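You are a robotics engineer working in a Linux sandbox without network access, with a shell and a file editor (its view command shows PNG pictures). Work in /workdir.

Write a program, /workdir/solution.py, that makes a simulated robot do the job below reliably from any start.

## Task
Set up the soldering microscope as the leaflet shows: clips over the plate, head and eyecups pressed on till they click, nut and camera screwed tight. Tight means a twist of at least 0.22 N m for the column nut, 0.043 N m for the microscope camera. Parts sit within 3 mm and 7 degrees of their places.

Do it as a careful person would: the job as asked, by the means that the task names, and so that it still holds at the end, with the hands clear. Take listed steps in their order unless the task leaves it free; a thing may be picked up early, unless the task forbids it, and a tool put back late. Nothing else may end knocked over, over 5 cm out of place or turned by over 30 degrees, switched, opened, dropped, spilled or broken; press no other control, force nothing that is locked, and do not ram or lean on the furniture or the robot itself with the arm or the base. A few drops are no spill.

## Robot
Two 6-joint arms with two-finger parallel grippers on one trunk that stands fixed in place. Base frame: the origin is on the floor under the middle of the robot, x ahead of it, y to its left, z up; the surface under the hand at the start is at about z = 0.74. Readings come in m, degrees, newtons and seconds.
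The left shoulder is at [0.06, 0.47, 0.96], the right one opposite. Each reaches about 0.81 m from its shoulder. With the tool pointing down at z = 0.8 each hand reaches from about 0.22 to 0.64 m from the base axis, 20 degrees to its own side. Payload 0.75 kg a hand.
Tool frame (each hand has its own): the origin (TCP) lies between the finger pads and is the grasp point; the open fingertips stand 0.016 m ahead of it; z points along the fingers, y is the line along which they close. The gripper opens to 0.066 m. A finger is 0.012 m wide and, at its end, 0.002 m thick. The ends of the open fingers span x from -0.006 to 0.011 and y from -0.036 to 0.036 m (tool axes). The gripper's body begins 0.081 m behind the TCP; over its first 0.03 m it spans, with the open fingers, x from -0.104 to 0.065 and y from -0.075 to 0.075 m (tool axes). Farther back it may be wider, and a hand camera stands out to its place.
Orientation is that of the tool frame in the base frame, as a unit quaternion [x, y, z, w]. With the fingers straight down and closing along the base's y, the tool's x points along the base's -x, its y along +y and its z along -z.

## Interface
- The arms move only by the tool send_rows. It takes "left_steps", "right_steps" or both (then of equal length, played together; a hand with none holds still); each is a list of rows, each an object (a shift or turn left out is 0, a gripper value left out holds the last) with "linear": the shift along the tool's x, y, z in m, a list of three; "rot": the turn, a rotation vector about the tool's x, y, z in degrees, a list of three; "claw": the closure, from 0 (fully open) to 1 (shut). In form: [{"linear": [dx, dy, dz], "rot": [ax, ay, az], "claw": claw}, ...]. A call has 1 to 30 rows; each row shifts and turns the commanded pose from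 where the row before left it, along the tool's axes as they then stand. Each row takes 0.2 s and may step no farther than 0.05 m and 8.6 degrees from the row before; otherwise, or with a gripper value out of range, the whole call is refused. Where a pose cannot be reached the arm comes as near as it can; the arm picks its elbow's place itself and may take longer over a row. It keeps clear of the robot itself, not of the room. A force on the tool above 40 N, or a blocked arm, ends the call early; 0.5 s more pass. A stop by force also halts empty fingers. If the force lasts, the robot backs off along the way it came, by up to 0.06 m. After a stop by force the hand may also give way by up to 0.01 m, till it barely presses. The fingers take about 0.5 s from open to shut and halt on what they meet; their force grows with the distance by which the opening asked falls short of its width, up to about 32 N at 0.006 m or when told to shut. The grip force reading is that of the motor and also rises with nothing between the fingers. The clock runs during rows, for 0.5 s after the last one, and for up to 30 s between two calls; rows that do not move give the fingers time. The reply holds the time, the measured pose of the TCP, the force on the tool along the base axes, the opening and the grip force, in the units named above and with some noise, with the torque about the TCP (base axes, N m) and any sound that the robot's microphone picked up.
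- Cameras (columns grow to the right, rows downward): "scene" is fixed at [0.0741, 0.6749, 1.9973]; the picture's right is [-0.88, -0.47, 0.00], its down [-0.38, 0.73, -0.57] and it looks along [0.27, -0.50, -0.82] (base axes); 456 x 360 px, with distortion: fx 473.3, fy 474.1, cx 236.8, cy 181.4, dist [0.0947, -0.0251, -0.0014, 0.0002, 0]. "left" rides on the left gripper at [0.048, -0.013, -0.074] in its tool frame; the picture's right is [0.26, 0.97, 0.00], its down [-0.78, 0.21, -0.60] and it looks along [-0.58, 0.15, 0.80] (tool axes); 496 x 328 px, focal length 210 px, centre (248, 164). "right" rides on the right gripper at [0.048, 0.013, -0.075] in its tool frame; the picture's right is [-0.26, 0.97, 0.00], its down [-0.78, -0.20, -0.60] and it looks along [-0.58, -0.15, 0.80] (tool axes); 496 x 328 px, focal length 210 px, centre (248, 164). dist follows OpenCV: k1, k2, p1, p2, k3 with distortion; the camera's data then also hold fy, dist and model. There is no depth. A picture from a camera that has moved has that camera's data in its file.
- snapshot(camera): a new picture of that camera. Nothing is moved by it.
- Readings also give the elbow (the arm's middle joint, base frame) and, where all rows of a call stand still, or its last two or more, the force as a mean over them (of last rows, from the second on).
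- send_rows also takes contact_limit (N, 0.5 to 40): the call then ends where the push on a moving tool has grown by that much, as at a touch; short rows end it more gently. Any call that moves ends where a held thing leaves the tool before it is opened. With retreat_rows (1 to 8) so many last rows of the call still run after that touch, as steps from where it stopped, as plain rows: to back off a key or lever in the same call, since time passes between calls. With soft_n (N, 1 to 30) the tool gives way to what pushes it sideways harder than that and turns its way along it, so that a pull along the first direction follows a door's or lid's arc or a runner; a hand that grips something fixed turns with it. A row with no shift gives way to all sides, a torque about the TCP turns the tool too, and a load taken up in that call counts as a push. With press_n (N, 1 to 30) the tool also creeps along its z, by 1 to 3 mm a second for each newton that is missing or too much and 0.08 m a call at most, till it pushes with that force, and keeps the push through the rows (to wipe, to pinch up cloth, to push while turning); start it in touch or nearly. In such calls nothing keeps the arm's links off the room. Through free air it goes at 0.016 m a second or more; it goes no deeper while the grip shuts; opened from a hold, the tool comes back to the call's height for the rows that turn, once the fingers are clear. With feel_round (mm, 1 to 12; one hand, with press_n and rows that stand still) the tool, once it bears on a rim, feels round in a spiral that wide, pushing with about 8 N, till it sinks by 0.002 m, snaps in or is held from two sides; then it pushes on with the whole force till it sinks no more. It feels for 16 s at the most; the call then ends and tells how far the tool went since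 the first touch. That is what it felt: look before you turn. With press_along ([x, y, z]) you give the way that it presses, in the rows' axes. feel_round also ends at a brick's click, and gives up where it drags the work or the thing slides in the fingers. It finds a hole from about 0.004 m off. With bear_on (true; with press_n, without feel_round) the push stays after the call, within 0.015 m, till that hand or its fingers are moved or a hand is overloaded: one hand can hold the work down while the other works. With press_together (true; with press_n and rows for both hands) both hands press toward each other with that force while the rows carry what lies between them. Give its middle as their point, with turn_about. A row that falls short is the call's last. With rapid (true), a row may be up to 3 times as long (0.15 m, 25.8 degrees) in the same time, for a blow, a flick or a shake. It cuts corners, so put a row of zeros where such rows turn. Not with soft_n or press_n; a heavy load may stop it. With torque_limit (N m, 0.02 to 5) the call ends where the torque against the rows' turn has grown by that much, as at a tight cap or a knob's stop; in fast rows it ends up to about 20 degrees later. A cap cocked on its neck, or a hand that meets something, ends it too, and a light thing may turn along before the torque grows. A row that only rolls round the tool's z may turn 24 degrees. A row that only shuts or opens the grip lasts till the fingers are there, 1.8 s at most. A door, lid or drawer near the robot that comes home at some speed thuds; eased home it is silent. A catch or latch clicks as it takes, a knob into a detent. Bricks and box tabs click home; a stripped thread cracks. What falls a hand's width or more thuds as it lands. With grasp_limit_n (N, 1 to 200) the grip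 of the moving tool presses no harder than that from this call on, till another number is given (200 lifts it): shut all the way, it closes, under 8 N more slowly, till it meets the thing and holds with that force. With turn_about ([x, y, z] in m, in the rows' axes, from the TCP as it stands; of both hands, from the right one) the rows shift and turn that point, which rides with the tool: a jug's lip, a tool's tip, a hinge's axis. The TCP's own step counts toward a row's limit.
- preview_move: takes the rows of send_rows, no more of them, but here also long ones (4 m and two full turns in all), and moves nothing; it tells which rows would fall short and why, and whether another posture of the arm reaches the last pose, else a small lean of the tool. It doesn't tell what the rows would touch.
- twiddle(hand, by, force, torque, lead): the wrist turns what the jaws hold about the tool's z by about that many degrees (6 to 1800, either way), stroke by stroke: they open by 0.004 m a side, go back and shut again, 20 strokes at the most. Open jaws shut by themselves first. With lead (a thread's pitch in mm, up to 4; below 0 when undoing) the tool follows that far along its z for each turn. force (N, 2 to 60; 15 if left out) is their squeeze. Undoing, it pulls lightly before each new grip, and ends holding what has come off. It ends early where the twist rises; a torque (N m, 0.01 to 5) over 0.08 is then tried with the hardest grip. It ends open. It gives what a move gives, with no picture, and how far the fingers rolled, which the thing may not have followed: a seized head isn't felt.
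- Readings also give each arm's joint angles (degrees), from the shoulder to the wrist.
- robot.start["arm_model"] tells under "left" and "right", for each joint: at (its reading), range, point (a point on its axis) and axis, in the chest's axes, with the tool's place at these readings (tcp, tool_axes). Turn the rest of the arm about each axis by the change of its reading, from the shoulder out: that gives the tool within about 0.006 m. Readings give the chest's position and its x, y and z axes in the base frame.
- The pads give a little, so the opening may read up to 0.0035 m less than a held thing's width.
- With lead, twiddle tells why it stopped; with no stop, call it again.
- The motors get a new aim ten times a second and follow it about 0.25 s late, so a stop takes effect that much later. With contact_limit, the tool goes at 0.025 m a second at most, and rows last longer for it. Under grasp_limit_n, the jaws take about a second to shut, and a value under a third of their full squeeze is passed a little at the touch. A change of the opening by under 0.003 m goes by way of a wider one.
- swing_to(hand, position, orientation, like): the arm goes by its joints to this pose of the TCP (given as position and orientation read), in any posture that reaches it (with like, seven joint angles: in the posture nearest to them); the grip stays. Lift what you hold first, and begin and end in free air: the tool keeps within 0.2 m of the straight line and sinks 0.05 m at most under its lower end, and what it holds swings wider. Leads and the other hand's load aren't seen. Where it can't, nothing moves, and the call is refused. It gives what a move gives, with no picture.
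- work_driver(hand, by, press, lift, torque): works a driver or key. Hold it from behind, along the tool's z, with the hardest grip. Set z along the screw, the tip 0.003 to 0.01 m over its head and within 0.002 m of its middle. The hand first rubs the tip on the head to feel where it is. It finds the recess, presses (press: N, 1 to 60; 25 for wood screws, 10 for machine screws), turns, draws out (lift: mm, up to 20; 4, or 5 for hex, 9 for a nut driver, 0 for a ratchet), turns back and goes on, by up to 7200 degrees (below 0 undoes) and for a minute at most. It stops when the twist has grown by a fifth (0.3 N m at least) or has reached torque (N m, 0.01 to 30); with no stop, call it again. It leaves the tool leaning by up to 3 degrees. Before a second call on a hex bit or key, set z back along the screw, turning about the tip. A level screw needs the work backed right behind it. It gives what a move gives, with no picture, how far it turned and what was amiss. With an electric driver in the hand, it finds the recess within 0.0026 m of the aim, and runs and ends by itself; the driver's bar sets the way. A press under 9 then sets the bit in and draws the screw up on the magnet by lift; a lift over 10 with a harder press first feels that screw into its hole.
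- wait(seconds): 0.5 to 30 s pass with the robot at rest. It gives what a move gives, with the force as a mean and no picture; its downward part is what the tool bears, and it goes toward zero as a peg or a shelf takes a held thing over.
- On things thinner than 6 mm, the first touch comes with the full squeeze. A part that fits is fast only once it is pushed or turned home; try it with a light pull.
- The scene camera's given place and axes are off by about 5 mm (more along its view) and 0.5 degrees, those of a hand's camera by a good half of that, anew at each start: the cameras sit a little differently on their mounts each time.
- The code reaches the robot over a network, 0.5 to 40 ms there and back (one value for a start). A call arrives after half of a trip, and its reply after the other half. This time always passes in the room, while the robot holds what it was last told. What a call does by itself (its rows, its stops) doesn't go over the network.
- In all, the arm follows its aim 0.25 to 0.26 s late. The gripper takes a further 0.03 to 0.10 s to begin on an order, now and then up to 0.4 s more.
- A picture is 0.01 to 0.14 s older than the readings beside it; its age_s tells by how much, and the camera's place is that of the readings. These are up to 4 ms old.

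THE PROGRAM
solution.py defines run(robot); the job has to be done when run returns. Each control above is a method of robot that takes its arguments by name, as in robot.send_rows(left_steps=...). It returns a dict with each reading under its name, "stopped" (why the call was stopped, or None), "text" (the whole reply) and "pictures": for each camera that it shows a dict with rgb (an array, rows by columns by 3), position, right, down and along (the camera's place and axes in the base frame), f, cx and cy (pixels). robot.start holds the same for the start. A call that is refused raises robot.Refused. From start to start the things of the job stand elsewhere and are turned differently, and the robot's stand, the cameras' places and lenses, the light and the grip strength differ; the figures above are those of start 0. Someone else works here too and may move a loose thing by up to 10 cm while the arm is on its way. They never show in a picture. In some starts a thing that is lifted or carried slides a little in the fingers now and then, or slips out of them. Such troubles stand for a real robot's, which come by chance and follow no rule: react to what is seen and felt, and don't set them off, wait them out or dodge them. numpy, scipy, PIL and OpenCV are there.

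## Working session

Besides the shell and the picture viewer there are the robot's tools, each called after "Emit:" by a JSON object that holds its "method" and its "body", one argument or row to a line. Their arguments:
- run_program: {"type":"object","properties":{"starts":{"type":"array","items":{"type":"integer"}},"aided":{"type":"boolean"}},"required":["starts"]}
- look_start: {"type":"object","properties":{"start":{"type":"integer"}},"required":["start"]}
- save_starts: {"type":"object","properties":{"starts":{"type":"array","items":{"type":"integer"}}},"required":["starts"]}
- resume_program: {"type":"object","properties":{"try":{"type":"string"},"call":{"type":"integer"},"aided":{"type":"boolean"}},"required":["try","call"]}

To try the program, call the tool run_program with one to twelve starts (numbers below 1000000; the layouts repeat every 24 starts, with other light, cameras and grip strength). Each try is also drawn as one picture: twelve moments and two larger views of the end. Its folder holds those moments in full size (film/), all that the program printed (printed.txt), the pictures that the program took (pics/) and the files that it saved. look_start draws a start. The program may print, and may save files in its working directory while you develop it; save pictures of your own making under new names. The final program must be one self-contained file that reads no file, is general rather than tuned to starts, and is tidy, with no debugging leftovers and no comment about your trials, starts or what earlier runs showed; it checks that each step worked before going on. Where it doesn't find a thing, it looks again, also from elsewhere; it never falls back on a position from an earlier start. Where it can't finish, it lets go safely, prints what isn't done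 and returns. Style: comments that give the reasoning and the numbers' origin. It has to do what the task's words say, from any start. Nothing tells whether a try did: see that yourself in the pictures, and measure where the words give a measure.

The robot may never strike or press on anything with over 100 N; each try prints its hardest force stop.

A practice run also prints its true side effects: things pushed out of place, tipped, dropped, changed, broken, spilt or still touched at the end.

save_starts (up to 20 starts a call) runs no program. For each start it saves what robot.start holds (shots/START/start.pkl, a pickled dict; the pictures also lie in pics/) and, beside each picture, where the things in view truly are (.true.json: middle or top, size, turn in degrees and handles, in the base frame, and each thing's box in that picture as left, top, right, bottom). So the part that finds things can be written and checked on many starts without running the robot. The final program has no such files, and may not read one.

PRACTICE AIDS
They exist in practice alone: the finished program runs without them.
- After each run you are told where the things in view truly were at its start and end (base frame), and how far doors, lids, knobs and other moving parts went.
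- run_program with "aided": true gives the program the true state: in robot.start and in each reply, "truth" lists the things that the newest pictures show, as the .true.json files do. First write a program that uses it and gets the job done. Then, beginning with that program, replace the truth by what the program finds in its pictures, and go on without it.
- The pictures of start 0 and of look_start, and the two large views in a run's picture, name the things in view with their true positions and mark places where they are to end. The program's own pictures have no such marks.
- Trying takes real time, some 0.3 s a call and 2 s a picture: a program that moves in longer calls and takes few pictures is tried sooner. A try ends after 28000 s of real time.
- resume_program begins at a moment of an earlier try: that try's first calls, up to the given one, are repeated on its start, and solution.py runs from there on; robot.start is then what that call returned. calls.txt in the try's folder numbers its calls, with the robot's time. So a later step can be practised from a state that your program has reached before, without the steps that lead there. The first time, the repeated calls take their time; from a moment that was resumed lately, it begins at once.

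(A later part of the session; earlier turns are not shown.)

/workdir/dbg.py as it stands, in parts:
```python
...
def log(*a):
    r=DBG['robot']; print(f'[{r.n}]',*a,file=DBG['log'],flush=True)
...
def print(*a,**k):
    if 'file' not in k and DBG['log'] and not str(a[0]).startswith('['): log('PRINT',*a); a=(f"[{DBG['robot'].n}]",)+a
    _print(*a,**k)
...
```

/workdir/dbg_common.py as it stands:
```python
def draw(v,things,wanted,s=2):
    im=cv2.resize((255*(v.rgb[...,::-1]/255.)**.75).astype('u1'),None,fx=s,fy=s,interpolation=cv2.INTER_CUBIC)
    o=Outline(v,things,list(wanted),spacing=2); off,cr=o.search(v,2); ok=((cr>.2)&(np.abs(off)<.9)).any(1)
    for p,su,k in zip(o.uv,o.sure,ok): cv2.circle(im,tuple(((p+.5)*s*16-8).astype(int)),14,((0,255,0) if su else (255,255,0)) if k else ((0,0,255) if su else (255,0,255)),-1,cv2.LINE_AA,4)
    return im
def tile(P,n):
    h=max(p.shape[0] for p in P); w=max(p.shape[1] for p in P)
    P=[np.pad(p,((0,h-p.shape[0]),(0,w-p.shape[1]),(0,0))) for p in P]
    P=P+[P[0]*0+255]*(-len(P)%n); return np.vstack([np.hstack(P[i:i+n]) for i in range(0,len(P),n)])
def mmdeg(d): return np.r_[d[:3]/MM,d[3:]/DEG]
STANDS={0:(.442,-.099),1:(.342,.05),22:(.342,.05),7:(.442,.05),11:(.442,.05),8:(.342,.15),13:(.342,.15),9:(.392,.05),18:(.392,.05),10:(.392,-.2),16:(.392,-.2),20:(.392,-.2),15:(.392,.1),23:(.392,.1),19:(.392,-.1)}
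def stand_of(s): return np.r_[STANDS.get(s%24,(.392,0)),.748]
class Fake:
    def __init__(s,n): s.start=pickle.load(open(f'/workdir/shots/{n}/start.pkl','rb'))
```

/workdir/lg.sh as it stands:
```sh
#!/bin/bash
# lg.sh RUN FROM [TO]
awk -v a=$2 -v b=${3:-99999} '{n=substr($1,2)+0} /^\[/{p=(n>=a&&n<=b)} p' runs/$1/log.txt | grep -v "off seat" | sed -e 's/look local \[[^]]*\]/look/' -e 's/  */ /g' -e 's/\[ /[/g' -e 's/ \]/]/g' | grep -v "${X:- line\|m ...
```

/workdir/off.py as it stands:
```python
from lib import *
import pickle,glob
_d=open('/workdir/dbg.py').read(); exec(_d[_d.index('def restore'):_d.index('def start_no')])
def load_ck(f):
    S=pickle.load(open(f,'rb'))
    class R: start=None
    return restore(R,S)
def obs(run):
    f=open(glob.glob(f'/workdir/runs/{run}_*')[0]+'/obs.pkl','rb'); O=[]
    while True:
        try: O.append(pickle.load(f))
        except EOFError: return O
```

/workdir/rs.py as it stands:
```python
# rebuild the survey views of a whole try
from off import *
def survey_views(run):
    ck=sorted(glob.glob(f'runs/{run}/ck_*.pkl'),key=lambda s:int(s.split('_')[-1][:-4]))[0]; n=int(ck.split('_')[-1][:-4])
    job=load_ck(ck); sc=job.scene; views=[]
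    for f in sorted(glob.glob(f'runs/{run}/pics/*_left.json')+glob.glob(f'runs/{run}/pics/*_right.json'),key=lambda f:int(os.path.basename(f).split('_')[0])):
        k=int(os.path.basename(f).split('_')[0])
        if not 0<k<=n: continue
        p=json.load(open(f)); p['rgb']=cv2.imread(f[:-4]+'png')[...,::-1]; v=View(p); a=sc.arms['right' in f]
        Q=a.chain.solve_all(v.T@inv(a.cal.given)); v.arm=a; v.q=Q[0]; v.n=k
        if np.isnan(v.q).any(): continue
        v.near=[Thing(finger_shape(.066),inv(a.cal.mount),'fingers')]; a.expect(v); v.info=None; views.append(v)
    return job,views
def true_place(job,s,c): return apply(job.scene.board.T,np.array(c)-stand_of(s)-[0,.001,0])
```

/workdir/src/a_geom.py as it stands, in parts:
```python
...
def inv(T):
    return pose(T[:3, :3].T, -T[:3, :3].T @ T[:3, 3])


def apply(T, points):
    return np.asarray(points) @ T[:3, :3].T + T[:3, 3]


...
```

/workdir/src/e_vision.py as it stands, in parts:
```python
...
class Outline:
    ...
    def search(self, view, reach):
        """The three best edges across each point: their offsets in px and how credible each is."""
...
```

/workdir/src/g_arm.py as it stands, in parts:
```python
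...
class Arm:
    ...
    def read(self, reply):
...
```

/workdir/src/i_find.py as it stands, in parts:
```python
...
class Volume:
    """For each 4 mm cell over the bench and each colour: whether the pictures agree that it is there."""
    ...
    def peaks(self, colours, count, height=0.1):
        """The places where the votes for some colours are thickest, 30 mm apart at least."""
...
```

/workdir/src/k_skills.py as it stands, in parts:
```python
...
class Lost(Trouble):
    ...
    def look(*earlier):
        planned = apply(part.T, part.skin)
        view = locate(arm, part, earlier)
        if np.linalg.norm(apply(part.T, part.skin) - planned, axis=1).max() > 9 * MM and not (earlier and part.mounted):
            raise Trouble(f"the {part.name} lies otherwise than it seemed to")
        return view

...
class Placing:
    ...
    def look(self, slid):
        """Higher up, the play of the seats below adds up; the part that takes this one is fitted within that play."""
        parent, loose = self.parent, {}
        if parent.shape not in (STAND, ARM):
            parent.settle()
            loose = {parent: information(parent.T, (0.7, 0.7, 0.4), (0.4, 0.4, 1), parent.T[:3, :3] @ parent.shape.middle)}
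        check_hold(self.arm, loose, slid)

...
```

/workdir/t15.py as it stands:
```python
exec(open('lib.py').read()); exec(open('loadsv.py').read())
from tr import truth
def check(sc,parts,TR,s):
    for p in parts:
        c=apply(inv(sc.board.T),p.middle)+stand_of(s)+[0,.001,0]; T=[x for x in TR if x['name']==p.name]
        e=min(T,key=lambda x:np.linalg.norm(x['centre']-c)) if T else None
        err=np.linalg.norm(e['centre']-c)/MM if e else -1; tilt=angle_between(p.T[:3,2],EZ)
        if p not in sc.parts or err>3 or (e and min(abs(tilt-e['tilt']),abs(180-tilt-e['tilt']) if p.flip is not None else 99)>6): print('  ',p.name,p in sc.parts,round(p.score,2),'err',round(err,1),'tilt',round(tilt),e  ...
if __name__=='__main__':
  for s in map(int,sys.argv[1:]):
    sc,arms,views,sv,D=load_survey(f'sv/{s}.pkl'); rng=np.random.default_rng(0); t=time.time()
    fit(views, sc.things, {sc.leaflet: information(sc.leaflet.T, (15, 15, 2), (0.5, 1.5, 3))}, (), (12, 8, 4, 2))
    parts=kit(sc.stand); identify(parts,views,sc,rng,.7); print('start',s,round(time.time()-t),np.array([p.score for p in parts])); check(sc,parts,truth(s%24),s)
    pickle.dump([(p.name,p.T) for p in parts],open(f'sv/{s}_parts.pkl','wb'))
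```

View /workdir/v/a.jpg

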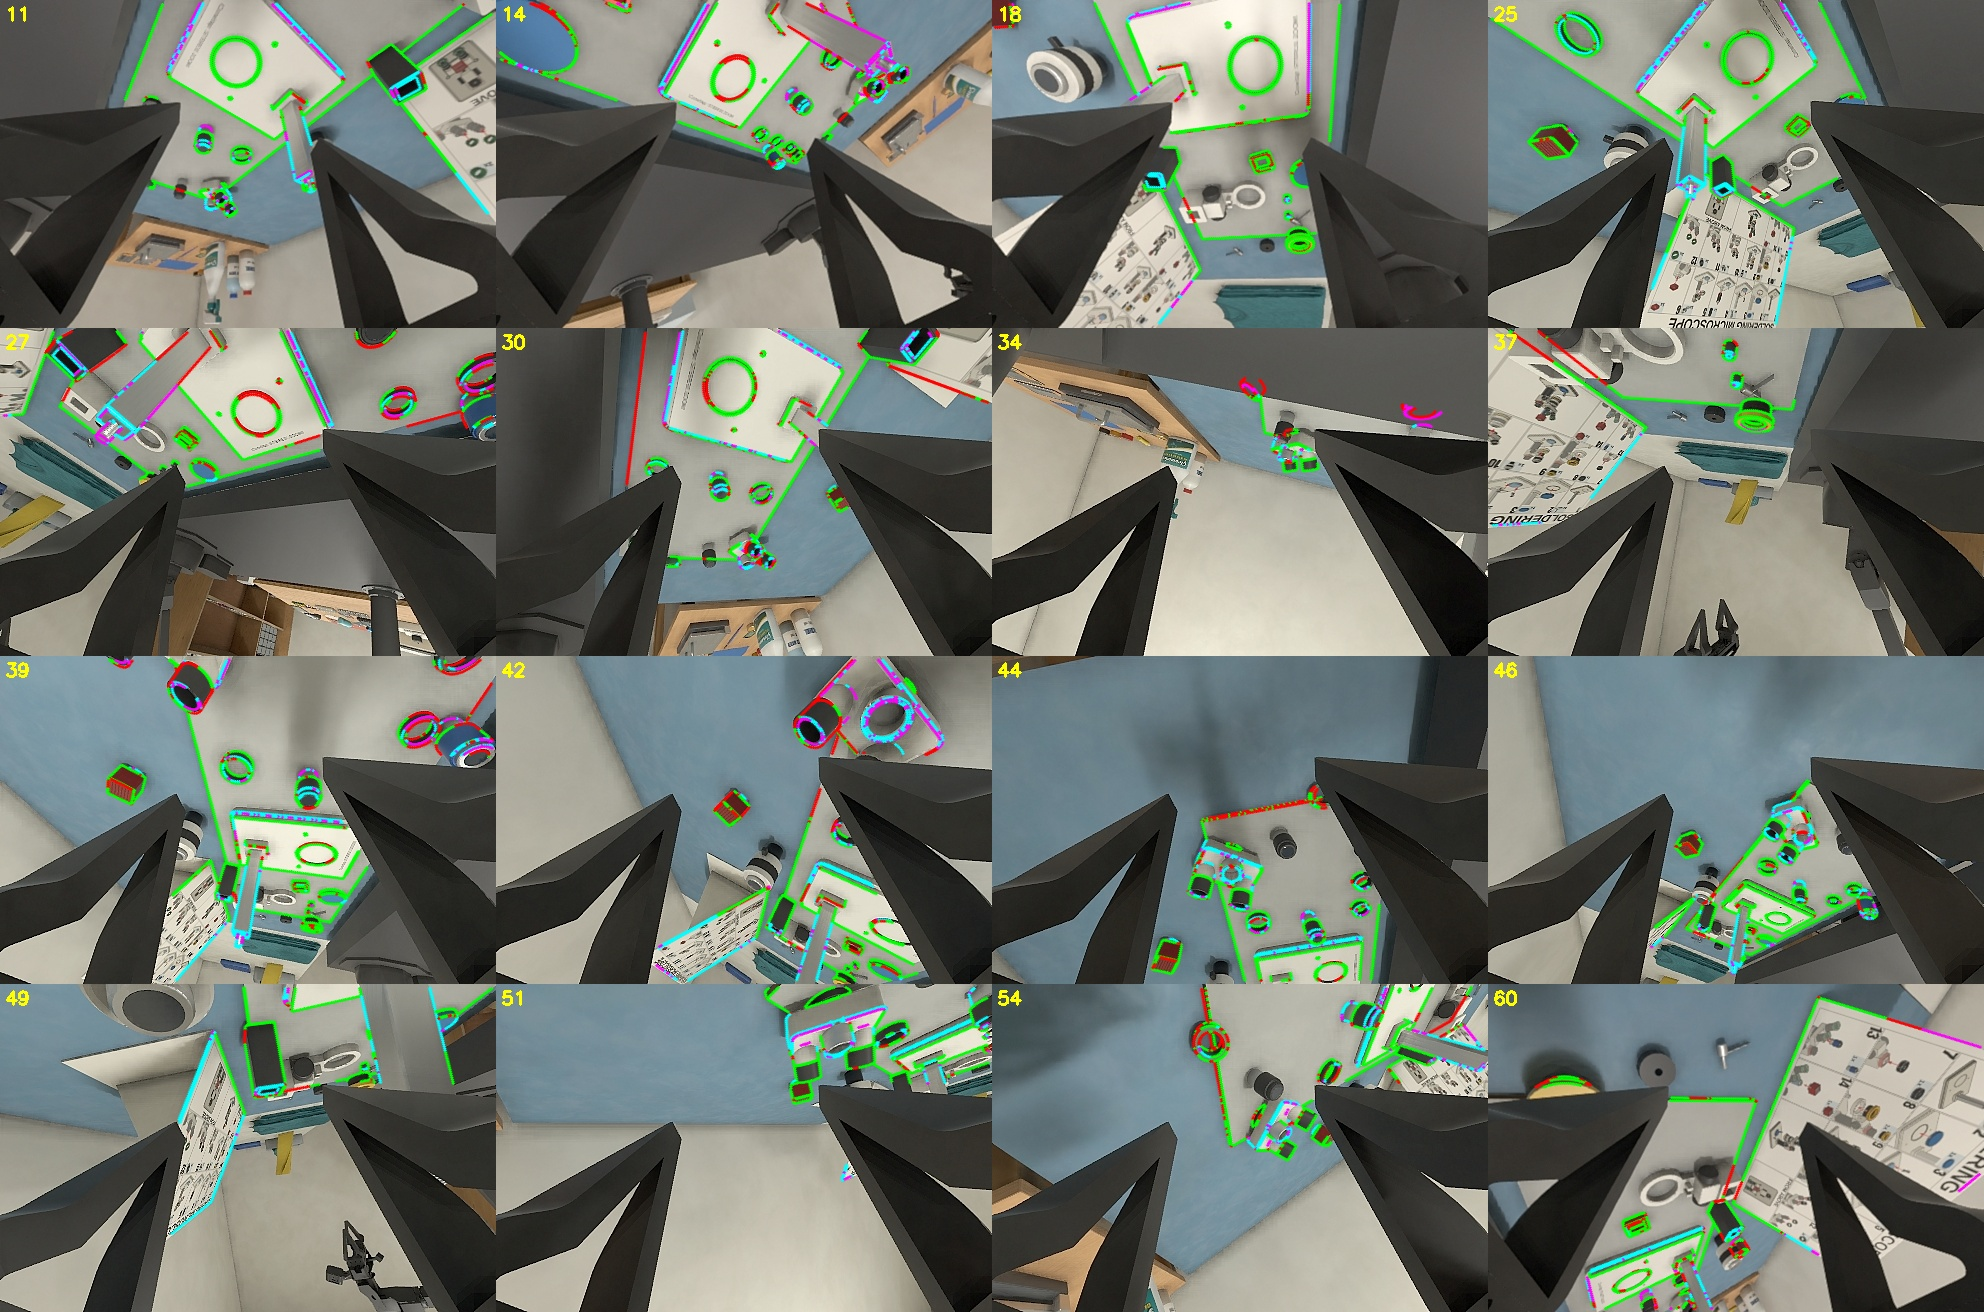

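```bash
cd /workdir && cat t33.py; cat > t42.py <<'E'
from rs import *
run=sys.argv[1]; n=int(sys.argv[2])
job,views=survey_views(run); sc=job.scene; sc.parts=[]
V=Volume(sc,views[:n]); P=[]
for k in (1,7):
    s=np.maximum(V.votes[k]-.1,0)**2; plan=cv2.GaussianBlur(s.sum(2),(0,0),1.5)
    im=cv2.applyColorMap((255*np.sqrt(plan/plan.max())).astype('u1'),cv2.COLORMAP_VIRIDIS); im=cv2.resize(im,None,fx=4,fy=4,interpolation=cv2.INTER_NEAREST)
    for j,p in enumerate(apply(inv(V.corner),V.peaks([k],12))/V.STEP): cv2.putText(im,f'{j}:{p[2]*4:.0f}',(int(p[1]*4),int(p[0]*4)),0,.5,(0,0,255),1)
    P.append(im); print(plan.max())
cv2.imwrite('v/a.jpg',np.vstack(P))
E
python t42.py 050_start1 22
```

```text
from rs import *
exec(open('t15.py').read().split("if __name__")[0].split('\n',1)[1])
for run in sys.argv[1:]:
    s=int(run.split('start')[1]); job,views=survey_views(run); sc=job.scene; views=views[:22]
    find_leaflet(views,sc); fit(views, sc.things, {sc.leaflet: information(sc.leaflet.T, (15, 15, 2), (0.5, 1.5, 3))}, (), (12, 8, 4, 2))
    sc.parts=[]; parts=kit(sc.stand); identify(parts,views,sc,np.random.default_rng(0),.7); print(run,np.array([p.score for p in parts])); check(sc,parts,truth(s%24),s)
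7.1206517
3.368918
```

View /workdir/v/a.jpg

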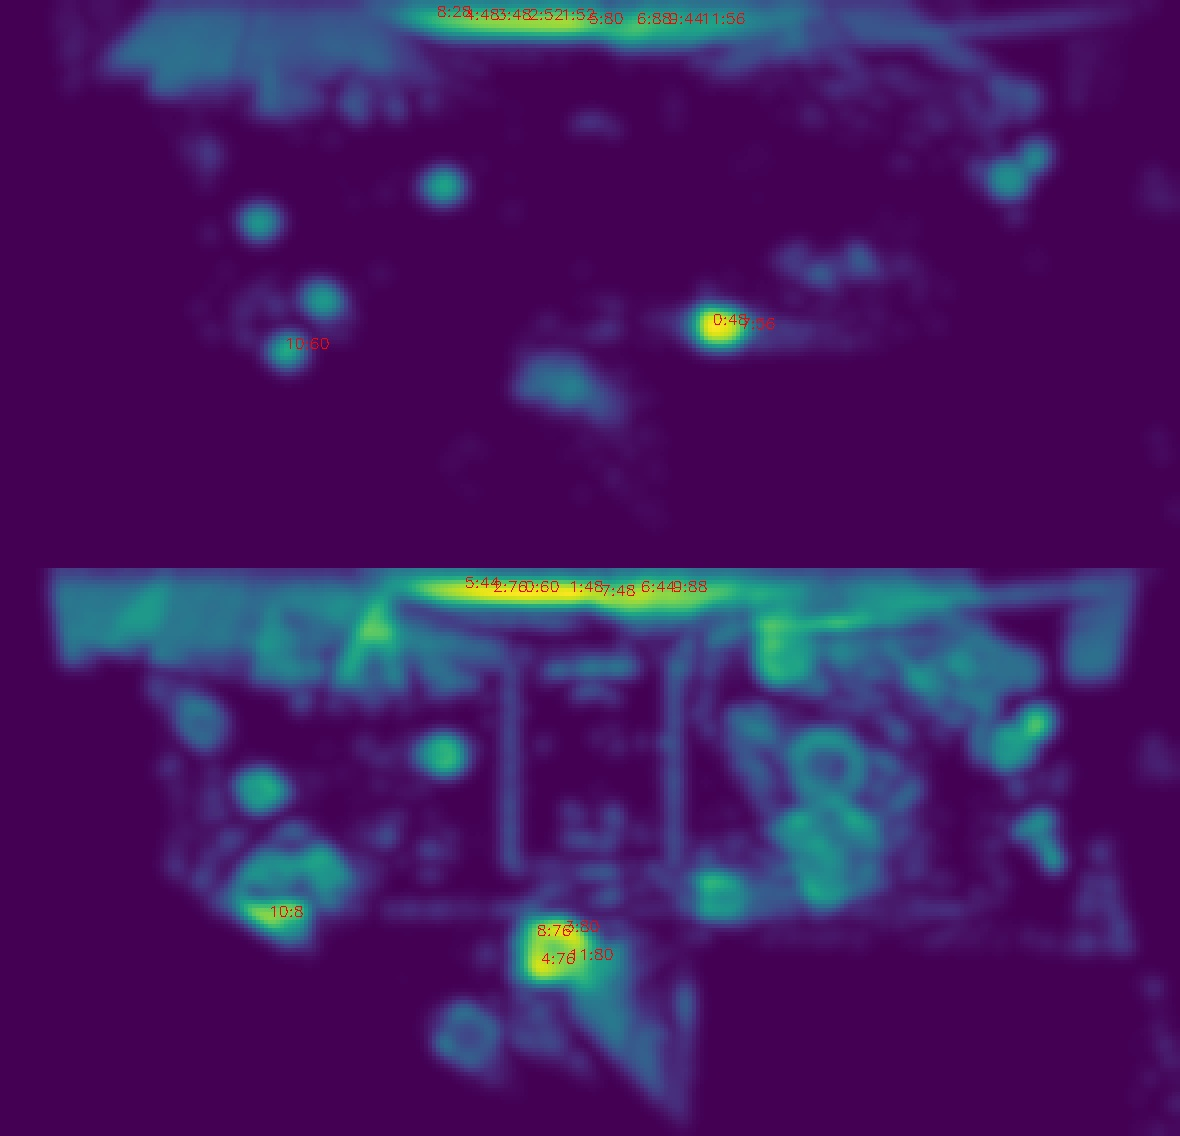

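```bash
cd /workdir && W=175 X="mass\|REPLY" ./lg.sh 050_start1 765 830 | grep -v " line " ; python vo.py 050_start1 789 816
```

```text
[765] grip 66.0 -> 65.5 0.0 [0.1 1. 0.2 0.2 0. 0.3]
[766] look stand [0.2 -0. -0.] 0.76 | red collar 0.63/333 d[0. -0.1 0.1 0. -0.1 0.6] truth-me [-0. 0.2 -0.2] tilt 0/0
[768] look stand [0.2 -0.1 0.] 0.79 | red collar 0.60/721 d[-0. 0. 0.1 0.4 0.2 -0.1] truth-me [-0. 0.2 -0.2] tilt 0/1
[769] grip 58.2 -> 58.7 0.1 [-0.3 0.7 -0.1 0.2 0. 0.]
[772] grip 0.0 -> 32.9 33.1 [-0.2 -0.6 -0.1 -0.3 -0. -0.1]
[774] look stand [0.1 -0.1 0.1] 0.76 | held 0.66/420 d[0.4 -0.1 -1.3 0.7 2.5 0.2] truth-me [0.6 -0. -1.3] tilt 1/3
[777] look stand [-0.1 -0.1 0.1] 0.71 | held 0.61/418 d[-0.2 -0. 0.1 0.1 0.1 0.1] truth-me [-0.5 0. -0.8] tilt 3/0
[779] look stand [-0.2 -0.1 0.1] 0.69 | held 0.59/420 d[-0.1 0. 0.1 -0.2 -0.2 -0.1] truth-me [-0.1 0.2 -0.3] tilt 3/1
[781] touch() h 22.4 -> 5.7 off [-0. 0.4 0.1 0. 0.3] F [6.1 -8.2 2.4]
[781] enter() h 22.4 -> 5.7 off [-0. 0.4 0.1 0. 0.3] F [6.1 -8.2 2.4]
[783] look stand [-0. 0.1 0.2] 0.62 | held 0.55/379 d[0.4 -0.1 -0.5 0.3 2.5 0.] truth-me [-0.6 0.4 -0.7] tilt 0/2
[783] lower() h 5.7 -> 0.8 off [0.5 -0.4 2.4 0.1 -0.3] F [6.2 -6.5 12.4]
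[784] grip 50.2 -> 49.6 0.0 [-0.3 -0. -0.2 -0.1 0.1 -0.]
[787] look stand [-0.3 0. 0.2] 0.72 | red collar 0.72/314 d[-0.3 1.6 3.3 3.7 -1.2 0.1] truth-me [-0.2 -0.9 -4.] tilt 1/6
[787] settle red collar [1.4 4.1 6.3 -0.3]
[788] look stand [-0.4 0. 0.2] 0.74 | red collar 0.59/329 d[0.3 -0.4 0.8 0.9 0. 0.1] truth-me [-0.1 0.2 -0.7] tilt 1/1
[789] look stand [-0.3 0.1 0.3] 0.73 | red collar 0.72/300 d[-0.1 0.3 0.4 1.2 0.5 0.3] truth-me [-0.2 -1.1 -4.3] tilt 1/7
[789] PRINT Trying again: the red collar is not in its place.
[789] PLAN red collar left cost 2.0 lean 10 rank 0 final True 1s
[792] grip 66.0 -> 65.9 0.1 [0.7 -0.2 0.2 -0.1 -0.1 0.]
[793] look stand [-0.3 0. 0.2] 0.70 | red collar 0.70/277 d[-0.3 0.7 1. 3.6 1.5 -0.6] truth-me [-0.1 -1.4 -5.3] tilt 1/11
[795] look stand [-0.3 0.1 0.2] 0.72 | red collar 0.68/616 d[0.2 -0.4 -0.6 -1.6 -0.5 0.1] truth-me [-0.2 -1.1 -4.7] tilt 1/9
[796] grip 58.2 -> 57.6 0.1 [0. -0.4 0.3 -0. -0.2 -0.2]
[799] grip 0.0 -> 33.0 32.9 [0.4 0.8 1.5 0.2 0. 0.2]
[801] look stand [-0.3 -0. 0.1] 0.73 | held 0.61/393 d[-1.7 -0.1 2.8 -0.1 -6.2 -0.] truth-me [0.2 -0.3 -1.5] tilt 1/3
[804] look stand [-0.3 0. 0.1] 0.70 | held 0.64/398 d[-0.1 0. 0.2 0. -0.2 -0.2] truth-me [-0.5 0.1 -0.9] tilt 4/0
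[806] look stand [-0.2 -0. 0.1] 0.73 | held 0.64/394 d[-0.1 0. -0. -0.2 -0.1 -0.] truth-me [0. -0.4 -0.6] tilt 3/0
[808] touch() h 20.7 -> 7.7 off [0.6 -0.2 -0.2 -0.1 -0.1] F [4.8 -5.4 2.7]
[808] enter() h 20.7 -> 7.7 off [0.6 -0.2 -0.2 -0.1 -0.1] F [4.8 -5.4 2.7]
[810] look stand [0.1 0.1 0.2] 0.59 | held 0.58/348 d[0.5 -0.1 -0.3 0.3 2.4 0.1] truth-me [-0.7 0.3 -0.6] tilt 0/2
[810] lower() h 7.7 -> 0.7 off [0.6 -0.5 2. 0.1 -0.1] F [6. -5.1 13.3]
[811] grip 50.2 -> 50.0 0.1 [0.3 0.6 0.1 -0.1 0.1 -0.]
[814] look stand [-0.2 0. 0.1] 0.70 | red collar 0.61/287 d[-0.3 1.7 3. 3.2 0.2 -0.4] truth-me [-0.4 -1. -3.6] tilt 1/5
[814] settle red collar [1.5 3.7 5.3 -0.4]
[815] look stand [-0.2 0. 0.2] 0.67 | red collar 0.54/320 d[0.3 -0.2 0.7 1.1 -0. 0.6] truth-me [-0.2 0.2 -0.6] tilt 1/1
[816] look stand [-0.2 0.1 0.2] 0.70 | red collar 0.69/280 d[-0.3 1. 1.5 4.5 1.2 -0.4] truth-me [-0.2 -1.6 -5.] tilt 1/10
[816] PRINT Trying again: the red collar is not in its place.
[816] PLAN red collar left cost 2.2 lean 10 rank 1 final True 0s
[819] grip 66.0 -> 65.8 0.0 [-0.1 -0.4 -0.8 0. -0. 0.]
[820] look stand [-0.2 -0. 0.1] 0.67 | red collar 0.60/275 d[0.1 -0.1 0.7 2.3 0.5 -0.4] truth-me [-0.3 -1.3 -5.7] tilt 1/12
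[822] look stand [-0.2 -0.2 0.] 0.70 | red collar 0.55/631 d[0.3 0.4 0.5 -2.3 -1.2 0.8] truth-me [-0.5 -1.9 -6.2] tilt 1/10
[823] look stand [-0.2 -0.3 -0.1] 0.73 | red collar 0.58/608 d[0.3 -0.2 -0.6 -3.3 -1.4 0.7] truth-me [-0.5 -1.4 -5.2] tilt 1/9
[824] grip 58.2 -> 57.6 0.0 [0.5 -0.5 -2.3 0. -0.2 0.]
[827] grip 0.0 -> 7.0 33.5 [-0.9 0.1 -0.3 0.2 0. 0.]
[827] PRINT Trying again: the fingers missed the red collar.
[828] grip 50.2 -> 50.1 0.1 [-0.3 -0.5 -1.1 0. -0.2 -0.2]
```

```bash
cd /workdir && cat vo.py
```

```text
# vo.py RUN call call ... : raw picture and overlay of logged observations
from off import *
import sys
exec(open('dbg_common.py').read())
run=sys.argv[1]; ns=[int(a) for a in sys.argv[2:]]
f=open(f'/workdir/runs/{run}/obs.pkl','rb'); O=[]
while True:
    try: O.append(pickle.load(f))
    except EOFError: break
cks=sorted(glob.glob(f'runs/{run}/ck_*.pkl'),key=lambda s:int(s.split('_')[-1][:-4]))
job=load_ck(cks[0]); sc=job.scene; K=job.kit
def setup(o):
    for p in K: p.fasten(None)
    sc.stand.T=o['stand']; sc.parts=[]
    for p,(T,ins,m) in zip(K,o['parts']):
        p.T=T
        if m: p.fasten(p.parent)
        if ins: sc.parts.append(p)
    v=View.__new__(View); v.rgb,v.f,v.centre,v.T,v.info,v.prior=[o[k] for k in('rgb','f','centre','T','info','prior')]; v.size=np.array(v.rgb.shape[1::-1])
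    v.near=[Thing(finger_shape(o['opening']),inv(o['mount']),'fingers')]
    held=None if o['held'] is None else K[o['held']]
    if held: v.near.append(Thing(held.shape,inv(o['mount'])@o['hold']))
    return v,held
if __name__=='__main__':
    P=[]
    for o in O:
        if o['n'] in ns:
            v,held=setup(o)
            raw=cv2.resize((255*(v.rgb[...,::-1]/255.)**.6).astype('u1'),None,fx=3,fy=3,interpolation=cv2.INTER_CUBIC)
            im=draw(v,[t for t in sc.things if t is not held],[K[k] for k in o['loose']]+v.near[1:]+sc.marks+[p for p in sc.parts if p.mounted],3)
            P+=[raw[:750,350:1150],im[:750,350:1150]]
    cv2.imwrite('v/a.jpg',cv2.resize(tile(P,2 if len(P)<5 else 4),None,fx=1 if len(P)<5 else .6,fy=1 if len(P)<5 else .6,interpolation=cv2.INTER_AREA))
```

View /workdir/v/a.jpg

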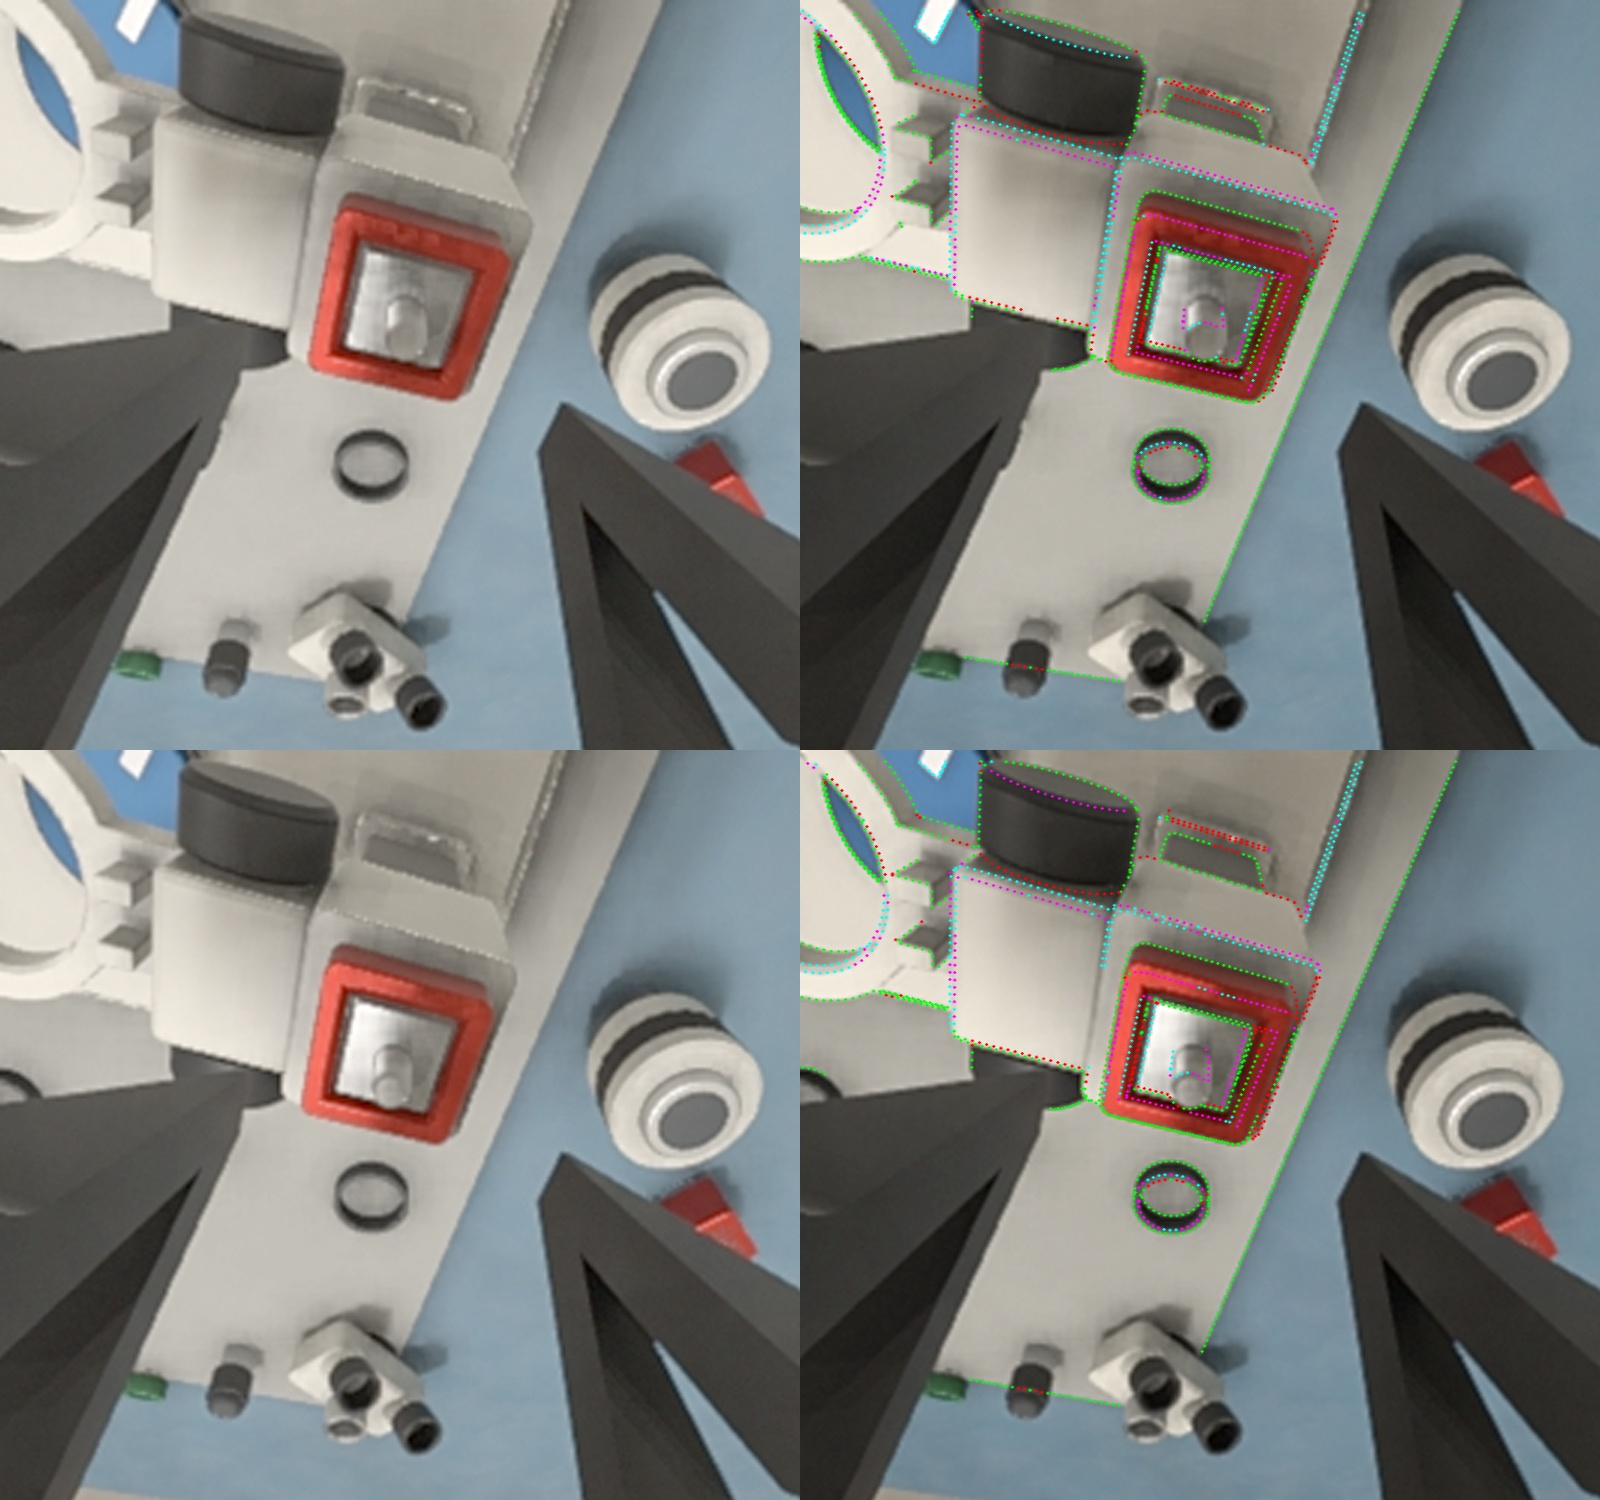

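```bash
cd /workdir && cat > t43.py <<'E'
import re,glob,sys,collections
R=collections.defaultdict(list)
for f in sorted(glob.glob('runs/04[5-9]*/log.txt')+glob.glob('runs/05*/log.txt')):
    L=open(f).read().split('\n')
    for i,l in enumerate(L):
        m=re.match(r'\[(\d+)\] settle (.*?) \[(.*)\]',l)
        if not m: continue
        name=m[2]; off=[float(x) for x in m[3].split()]
        g=re.search(r'\| '+name+r' ([\d.]+)/(\d+).*?truth-me \[(.*?)\] tilt (\S+)',L[i-1]) or re.search(r'\| '+name+r' ([\d.]+)/(\d+)()()',L[i-1])
        if not g: continue
        n=re.search(r'\[%d\] look.*\| '%(int(m[1])+1)+name+r' ([\d.]+)/',L[i+1])
        bad=any('not in its place' in x for x in L[i:i+8])
        R[name].append(f"{f[5:8]}/{f.split('start')[1].split('/')[0]}:{g[1]} ({off[0]:.1f},{off[1]:.1f},{off[2]:.0f})"+(f">{n[1]}" if n else '')+('!' if bad else ''))
for k,v in R.items(): print(k,' '.join(v))
E
python t43.py
```

```text
stage plate 047/16:0.89 (0.4,0.6,3) 047/2:0.89 (0.2,1.0,3) 047/7:0.85 (0.4,0.8,5)>0.81 047/8:0.90 (0.4,0.2,5)>0.94 049/15:0.78 (0.3,1.0,2) 049/20:0.83 (0.5,0.6,5) 049/21:0.86 (0.3,0.7,4) 049/8:0.88 (0.2,0.9,4) 050/1:0.77 (0.3,0.8,4) 050/10:0.83 (0.4,0.3,5)>0.87 050/15:0.77 (0.5,1.3,0) 050/17:0.90 (0.6,0.8,4)
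stage clip 047/16:0.36 (5.8,-0.2,15)>0.19 047/16:0.79 (0.2,0.7,1) 047/16:0.77 (0.7,-0.1,2) 047/2:0.73 (0.2,1.2,2) 047/7:0.83 (0.2,1.1,1) 047/7:0.79 (0.8,1.0,2) 047/8:0.82 (0.3,0.4,1) 047/8:0.79 (0.6,0.9,1) 049/15:0.75 (2.1,-0.1,3) 049/15:0.73 (0.8,1.5,1) 049/20:0.89 (1.0,1.2,4) 049/20:0.82 (0.5,0.2,1) 049/21:0.91 (0.8,1.1,1) 049/21:0.78 (0.8,0.0,2) 049/8:0.81 (0.5,0.8,1) 049/8:0.78 (0.7,0.6,1) 050/1:0.89 (0.3,0.9,3)! 050/1:0.74 (0.4,0.3,2) 050/1:0.69 (1.3,1.8,2) 050/10:0.81 (0.8,1.5,2) 050/10:0.77 (0.7,-0.1,1) 050/15:0.77 (0.8,-0.3,1) 050/15:0.76 (0.2,1.2,1) 050/17:0.85 (0.4,0.0,1) 050/17:0.71 (0.8,1.2,2)
long spacer 047/16:0.96 (1.6,0.4,0) 047/2:0.90 (0.6,-0.4,0) 047/7:0.89 (0.8,-0.5,0) 047/8:0.92 (0.5,0.0,0) 049/15:0.93 (0.6,-0.2,0) 049/20:0.93 (0.4,-0.3,0) 049/21:0.92 (0.3,0.2,0) 049/8:0.89 (0.8,-0.3,0) 050/1:0.95 (0.7,-0.3,0) 050/10:0.92 (0.6,-0.2,0) 050/15:0.94 (0.6,-0.1,0) 050/17:0.92 (1.0,0.0,0)
focus arm 047/16:0.74 (0.1,0.8,1) 047/2:0.78 (0.1,1.1,1) 047/7:0.74 (0.2,0.1,1) 047/8:0.63 (0.7,2.0,3) 049/15:0.54 (0.7,0.9,2) 049/20:0.72 (0.4,-1.0,0) 049/21:0.77 (0.2,0.5,1) 049/8:0.63 (0.7,2.0,3) 050/1:0.62 (0.8,1.9,3) 050/10:0.76 (0.9,1.7,2) 050/15:0.58 (0.2,0.8,2) 050/17:0.79 (0.4,1.3,1)
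red collar 047/16:0.66 (1.0,0.3,4) 047/2:0.68 (0.8,0.8,5) 047/7:0.72 (0.6,2.3,1) 047/8:0.75 (0.4,1.6,1) 049/15:0.65 (1.7,2.6,5)>0.60 049/20:0.70 (1.2,1.3,5) 049/21:0.68 (0.4,0.9,4) 049/8:0.76 (0.5,1.3,1) 050/1:0.72 (1.4,4.1,6)>0.59! 050/1:0.61 (1.5,3.7,5)>0.54! 050/10:0.72 (0.7,0.8,2) 050/15:0.70 (0.3,0.9,2) 050/17:0.47 (0.2,0.3,5)
column nut 047/16:0.74 (1.1,6.3,4) 047/2:0.59 (1.2,6.7,1) 047/7:0.52 (5.9,5.3,1)>0.09! 047/7:0.70 (0.7,8.1,2) 047/8:0.88 (0.7,7.0,2) 049/15:0.70 (0.3,8.7,1) 049/20:0.70 (0.9,6.7,2) 049/21:0.81 (0.7,8.6,1) 049/8:0.91 (0.2,8.1,2) 050/10:0.81 (0.8,6.8,0) 050/15:0.74 (0.9,7.6,0) 050/17:0.75 (0.5,8.4,2)
ring light 047/7:0.67 (1.8,4.3,4)>0.65 049/15:0.70 (1.5,-0.7,1) 049/20:0.93 (0.8,0.1,0) 049/21:0.75 (1.2,-0.2,0) 049/8:0.69 (1.1,-0.8,1) 050/10:0.82 (1.0,-0.2,0) 050/15:0.70 (0.4,-1.2,1) 050/17:0.71 (0.3,-0.2,0)
zoom body 047/7:0.69 (1.5,-0.5,1) 049/15:0.71 (0.8,-0.0,0) 049/20:0.53 (0.2,-0.9,0) 049/21:0.65 (1.3,-0.2,0) 049/8:0.80 (1.3,-0.1,0) 050/10:0.76 (0.6,0.1,0) 050/15:0.67 (1.0,0.2,0) 050/17:0.73 (1.3,0.2,0)
microscope head 047/7:0.71 (1.9,0.9,2) 049/20:0.67 (0.5,0.9,2) 049/21:0.56 (1.9,1.1,2) 049/8:0.68 (0.9,0.3,0) 050/10:0.65 (2.9,-1.1,3)>0.62 050/15:0.77 (0.7,1.4,2) 050/17:0.62 (1.0,0.8,1)
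eyepiece 047/7:0.91 (4.5,0.3,8)>0.85 047/7:0.69 (1.5,-0.6,3) 049/20:0.81 (1.1,0.6,1) 049/20:0.88 (4.1,-0.5,6)>0.90 049/21:0.82 (3.2,-1.5,6)>0.84 049/21:0.91 (3.6,-0.7,6)>0.85 049/8:0.75 (3.5,-1.2,7)>0.78 049/8:0.90 (2.5,-0.0,3) 050/10:0.82 (2.1,1.0,2) 050/10:0.92 (0.8,0.4,1) 050/15:0.87 (2.8,0.1,6)>0.85 050/15:0.87 (0.5,-1.0,3) 050/17:0.84 (2.1,-1.1,3) 050/17:0.75 (3.1,1.6,2)>0.80
eyecup 047/7:0.89 (1.3,-1.2,1) 047/7:0.80 (0.9,-0.6,1) 049/20:0.95 (0.2,0.3,1) 049/20:0.75 (1.0,-1.1,4) 049/21:0.91 (0.7,-0.2,0) 049/21:0.77 (1.2,-1.0,2) 049/8:0.80 (0.6,0.2,0) 049/8:0.91 (1.8,-1.0,2) 050/10:0.86 (1.3,-0.4,1) 050/10:0.72 (1.1,-1.4,0) 050/15:0.89 (1.0,-1.6,2) 050/15:0.83 (0.8,0.4,0) 050/17:0.92 (0.6,0.1,0) 050/17:0.77 (1.0,-1.0,1)
camera adapter 047/7:0.83 (2.0,-1.3,1) 049/20:0.79 (0.6,0.2,1) 049/21:0.71 (1.4,-1.9,1) 049/8:0.83 (1.9,-1.7,2) 050/10:0.79 (0.5,-0.1,1) 050/15:0.87 (0.3,-0.3,1) 050/17:0.74 (1.1,-1.5,1)
microscope camera 047/7:0.90 (0.2,1.7,0) 049/20:0.72 (1.5,2.2,1) 049/21:0.88 (0.3,1.5,1) 049/8:0.93 (1.0,1.8,1) 050/10:0.74 (1.5,2.2,1) 050/15:0.93 (0.4,1.8,1) 050/17:0.90 (0.9,1.7,1)
```

```bash
cd /workdir && W=170 X="mass\|REPLY" ./lg.sh 050_start1 690 708 ; echo; W=170 X="mass\|REPLY\| line " ./lg.sh 050_start1 320 375; echo;  W=170 X="mass\|REPLY" ./lg.sh 050_start15 140 168
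```

```text
[693] PLAN focus arm left cost 0.1 lean 0 rank 0 final True 0s
[696] look stand [0.3 0.2 -0.1] 0.00 | focus arm 0.77/667 d[-0. 0.1 0.7 -0.2 -0.6 0.3] truth-me [0.2 0.3 -0.] tilt 0/1
[697] line 25 miss [0.2 0.6 -0.7 -0.1 -0.1 0.1] F [2.1 0. 3.6]
[698] look stand [0.3 0.2 -0.1] 0.00 | focus arm 0.74/1440 d[0.2 -0.1 0.4 -0.3 -0.1 0.1] truth-me [0.1 0.4 -0.3] tilt 0/0
[699] line 12 miss [2.3 -0.7 -0.2 -0.2 -0.2 -0.1] F [-6.6 3.4 1.4]
[700] line 2 miss [-0.4 0.9 -0.7 0.1 0. 0.] F [8.7 -3.5 -3.9]
[701] line 7 miss [1.1 0.5 1.2 -0.2 -0.2 0.1] F [-0.7 1.5 4.3]
[702] line 2 miss [-0.1 -0.5 -0.6 0.2 -0.1 -0.2] F [-0.2 0.3 1.2]
[703] grip 0.0 -> 43.5 32.9 [-0.5 0.1 0.1 0.1 -0. -0.2]
[704] line 30 miss [1.3 -1.2 2.8 -0.2 0. -0.1] F [-0.5 0.7 -5.4]
[704] PRINT Trying again: the focus arm slipped out of the fingers.
[705] PRINT Trying again: the left arm was stopped: stopped in row 1 (left hand): the held thing left the tool; the commanded pose is now the measured one.

[321] look stand [-0. 0.1 0.1] 0.00 | stage clip 0.85/140 d[0.1 0.6 0. 0. 0. -1.] truth-me [0.6 0.1 -0.3] tilt 90/90
[323] look stand [-0. 0.1 0.1] 0.00 | stage clip 0.85/304 d[-0.1 0.1 -0. 0.1 -0. 0.1] truth-me [0.6 -0. -0.2] tilt 90/90
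[324] grip 37.0 -> 37.1 0.0 [-0. 0.2 -0.2 -0. 0. -0.1]
[332] grip 0.0 -> 11.5 33.8 [-2.9 -3.6 -0.1 -0.1 -0.1 0.7]
[334] look stand [-0. 0.1 0.1] 0.00 | held 0.73/167 d[0.4 -0.2 -0.2 -0.6 -0.2 2.5] truth-me [0.9 -0.2 0.2] tilt 90/90
[337] look stand [-0. 0.1 0.1] 0.82 | held 0.87/176 d[-0.3 -0.3 0. 0.9 0. 1.2] truth-me [-0.1 0.4 0.6] tilt 1/0
[339] look stand [0. 0.1 0.1] 0.75 | held 0.88/176 d[0.2 0.1 0.1 0.2 -0.6 -0.1] truth-me [0.8 -0.4 -0.1] tilt 1/1
[341] touch() h 17.6 -> 3.5 off [0.4 0.1 -0.1 0.2 0.2] F [-3.6 4.6 3.6]
[341] enter() h 17.6 -> 3.5 off [0.4 0.1 -0.1 0.2 0.2] F [-3.6 4.6 3.6]
[343] look stand [0.1 0. 0.] 0.63 | held 0.72/148 d[-0. -0. -0. 0.1 1.7 -0.3] truth-me [-0.5 0.5 1.2] tilt 5/1
[343] lower() h 3.5 -> 1.3 off [1. -0.5 0.4 1. 0.3] F [-2.7 5.9 11.5]
[344] grip 29.0 -> 29.5 0.1 [0.3 0.7 -0.4 0.3 -0. 0.1]
[347] look stand [0.1 -0. 0.] 0.79 | stage clip 0.89/132 d[-0.9 0.8 -0.4 2. 0.5 -2.4] truth-me [-1. -0. 1.1] tilt 1/3
[347] settle stage clip [0.3 0.9 2.8 -2.2]
[350] look stand [0.1 -0.1 0.1] 0.79
[350] POINT stage clip best -2 0.62 at0 0.55 turned by -2 now -4.2 [-155.0, -30.0]
[350] PRINT Trying again: the stage clip is not in its place.
[350] PLAN stage clip left cost 0.7 lean 0 rank 0 final True 1s
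[353] grip 66.0 -> 66.1 0.0 [-0.1 0.3 0. 0.2 0. -0.]
[354] look stand [0. -0. -0.] 0.76 | stage clip 0.80/126 d[-0.8 -0.4 0.4 0.9 0.9 0.7] truth-me [0.3 0.2 1.3] tilt 1/1
[356] look stand [0.1 0.1 -0.1] 0.79 | stage clip 0.84/264 d[-0.1 0.5 0.6 0.7 -0.3 0.2] truth-me [0.5 -0.1 1.] tilt 1/2
[357] grip 37.0 -> 37.0 0.1 [0.2 -0.2 -0. -0. 0. -0.]
[361] grip 0.0 -> 11.5 32.8 [0.2 -0.2 0.4 -0. 0.2 -0.]
[363] look stand [0. 0.1 -0.1] 0.73 | held 0.69/65 d[-0. 0.1 0.5 -0.9 -1. 0.] truth-me [0.5 0.1 1.4] tilt 1/1
[366] look stand [0.1 0.2 -0.1] 0.72 | held 0.77/62 d[-0.1 0. 0.2 -0.4 -0.3 0.] truth-me [-0.2 0. 0.9] tilt 1/1
[368] look stand [0. 0.2 -0.1] 0.74 | held 0.63/62 d[-0. -0. 0. 0. 0.1 0.] truth-me [-0.2 0.9 1.7] tilt 1/0
[370] touch() h 17.9 -> 4.6 off [0.3 -0.5 0.1 0.1 -0.1] F [0.1 -1. 3.6]
[370] enter() h 17.9 -> 4.6 off [0.3 -0.5 0.1 0.1 -0.1] F [0.1 -1. 3.6]
[372] look stand [-0.1 0.2 -0.1] 0.74 | held 0.65/58 d[-0. 0. 0.1 0.1 0.9 -0.] truth-me [-0.4 0.3 2.] tilt 1/1
[372] lower() h 4.6 -> -0.3 off [0.2 -0.2 0.8 0.4 0.1] F [0.6 -0.5 7.8]
[373] grip 29.0 -> 28.6 0.0 [-0.9 0.9 0.2 0.3 0.2 -0.]

[140] line 13 miss [0.5 -1.1 -0.6 -0.2 0.1 0.1] F [-0.5 -0.5 -4.1]
[141] line 29 miss [1.8 -0.1 0.3 -0. 0.1 0.1] F [-0.9 -0.4 -5.4]
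[142] look stand [-0.3 -0.1 0.] 0.00 | stage clip 0.78/109 d[0.2 1.4 0. -0. 0. -0.9] truth-me [-0.3 -0.6 -0.2] tilt 90/90
[142] PLAN stage clip left cost 7.3 lean 50 rank 0 final True 0s
[145] grip 66.0 -> 65.7 0.0 [0.4 -0.2 0.3 -0. -0. -0.1]
[146] look stand [-0.3 -0.1 0.] 0.00 | stage clip 0.76/143 d[-0. -0.3 -0.1 0.1 -0.1 0.1] truth-me [-0.2 -0.3 -0.2] tilt 90/90
[147] line 28 miss [0.6 6.9 6.1 1. -1.4 0.1] F [12.1 9.1 -0.2]
[148] look stand [-0.3 -0.1 0.] 0.00 | stage clip 0.77/303 d[0.1 0.1 -0.1 0.2 -0.2 0.1] truth-me [-0.2 -0.4 -0.3] tilt 90/90
[149] grip 25.0 -> 25.3 0.0 [-0.1 -0.1 0. 0. 0. 0.]
[150] line 21 miss [4.1 14.4 11.2 1.8 -1.1 1.3] F [9.4 12.3 20.]
[151] line 19 miss [3.2 14. 12.1 1.5 -1.3 0.8] F [0.5 10.1 27.1]
[152] PRINT Trying again: the left arm was stopped: stopped in row 9 (left hand): the force on the tool passed its limit at 43 N (the readings are from after the stop); t
[153] grip 29.0 -> 28.7 0.1 [0.6 -0.1 0.8 -0.1 -0.4 -0.2]
[154] line 11 miss [4.1 4.2 8.7 0.9 -1.4 -0.3] F [0.3 -0.8 -5.]
[155] line 19 miss [3.2 5.2 5.5 0.8 -1.3 -0.2] F [-7.7 -6.4 0.3]
[155] PLAN stage clip left cost 8.7 lean 45 rank 0 final True 0s
[158] grip 66.0 -> 65.8 0.2 [-1.1 0.3 -0.5 0.2 0. -0.]
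[159] look stand [-0.3 -0.1 0.] 0.00 | stage clip 0.72/140 d[-0.1 0.1 0. -0. -0.1 -0.3] truth-me [-0.2 -0.5 -0.3] tilt 90/90
[160] line 27 miss [1.5 20.8 13.6 2.2 -1.4 2.] F [-0.3 7.5 22.2]
[161] look stand [-0.3 -0.1 0.] 0.00 | stage clip 0.77/283 d[0.4 0.1 0. -0.1 -0.2 0.1] truth-me [-0.6 -0.6 -0.3] tilt 90/90
[162] grip 37.0 -> 36.5 0.0 [0.3 -0.2 0.6 -0.1 -0.1 0.1]
[163] line 37 miss [3.2 29.5 21.9 2.1 -2.1 3.4] F [-3.9 9.6 35.6]
[164] PRINT Trying again: the left arm was stopped: stopped in row 8 (left hand): the force on the tool passed its limit at 40 N (the readings are from after the stop); t
[165] line 12 miss [3.3 4.6 6.9 1.2 -1.3 -0.2] F [0.1 -0.1 -5.8]
[166] line 22 miss [1.6 5.3 7.6 0.9 -1.3 -0.1] F [-0.1 -1.5 -4.5]
[166] PLAN stage clip left cost 5.5 lean -40 rank 0 final False 14s
```

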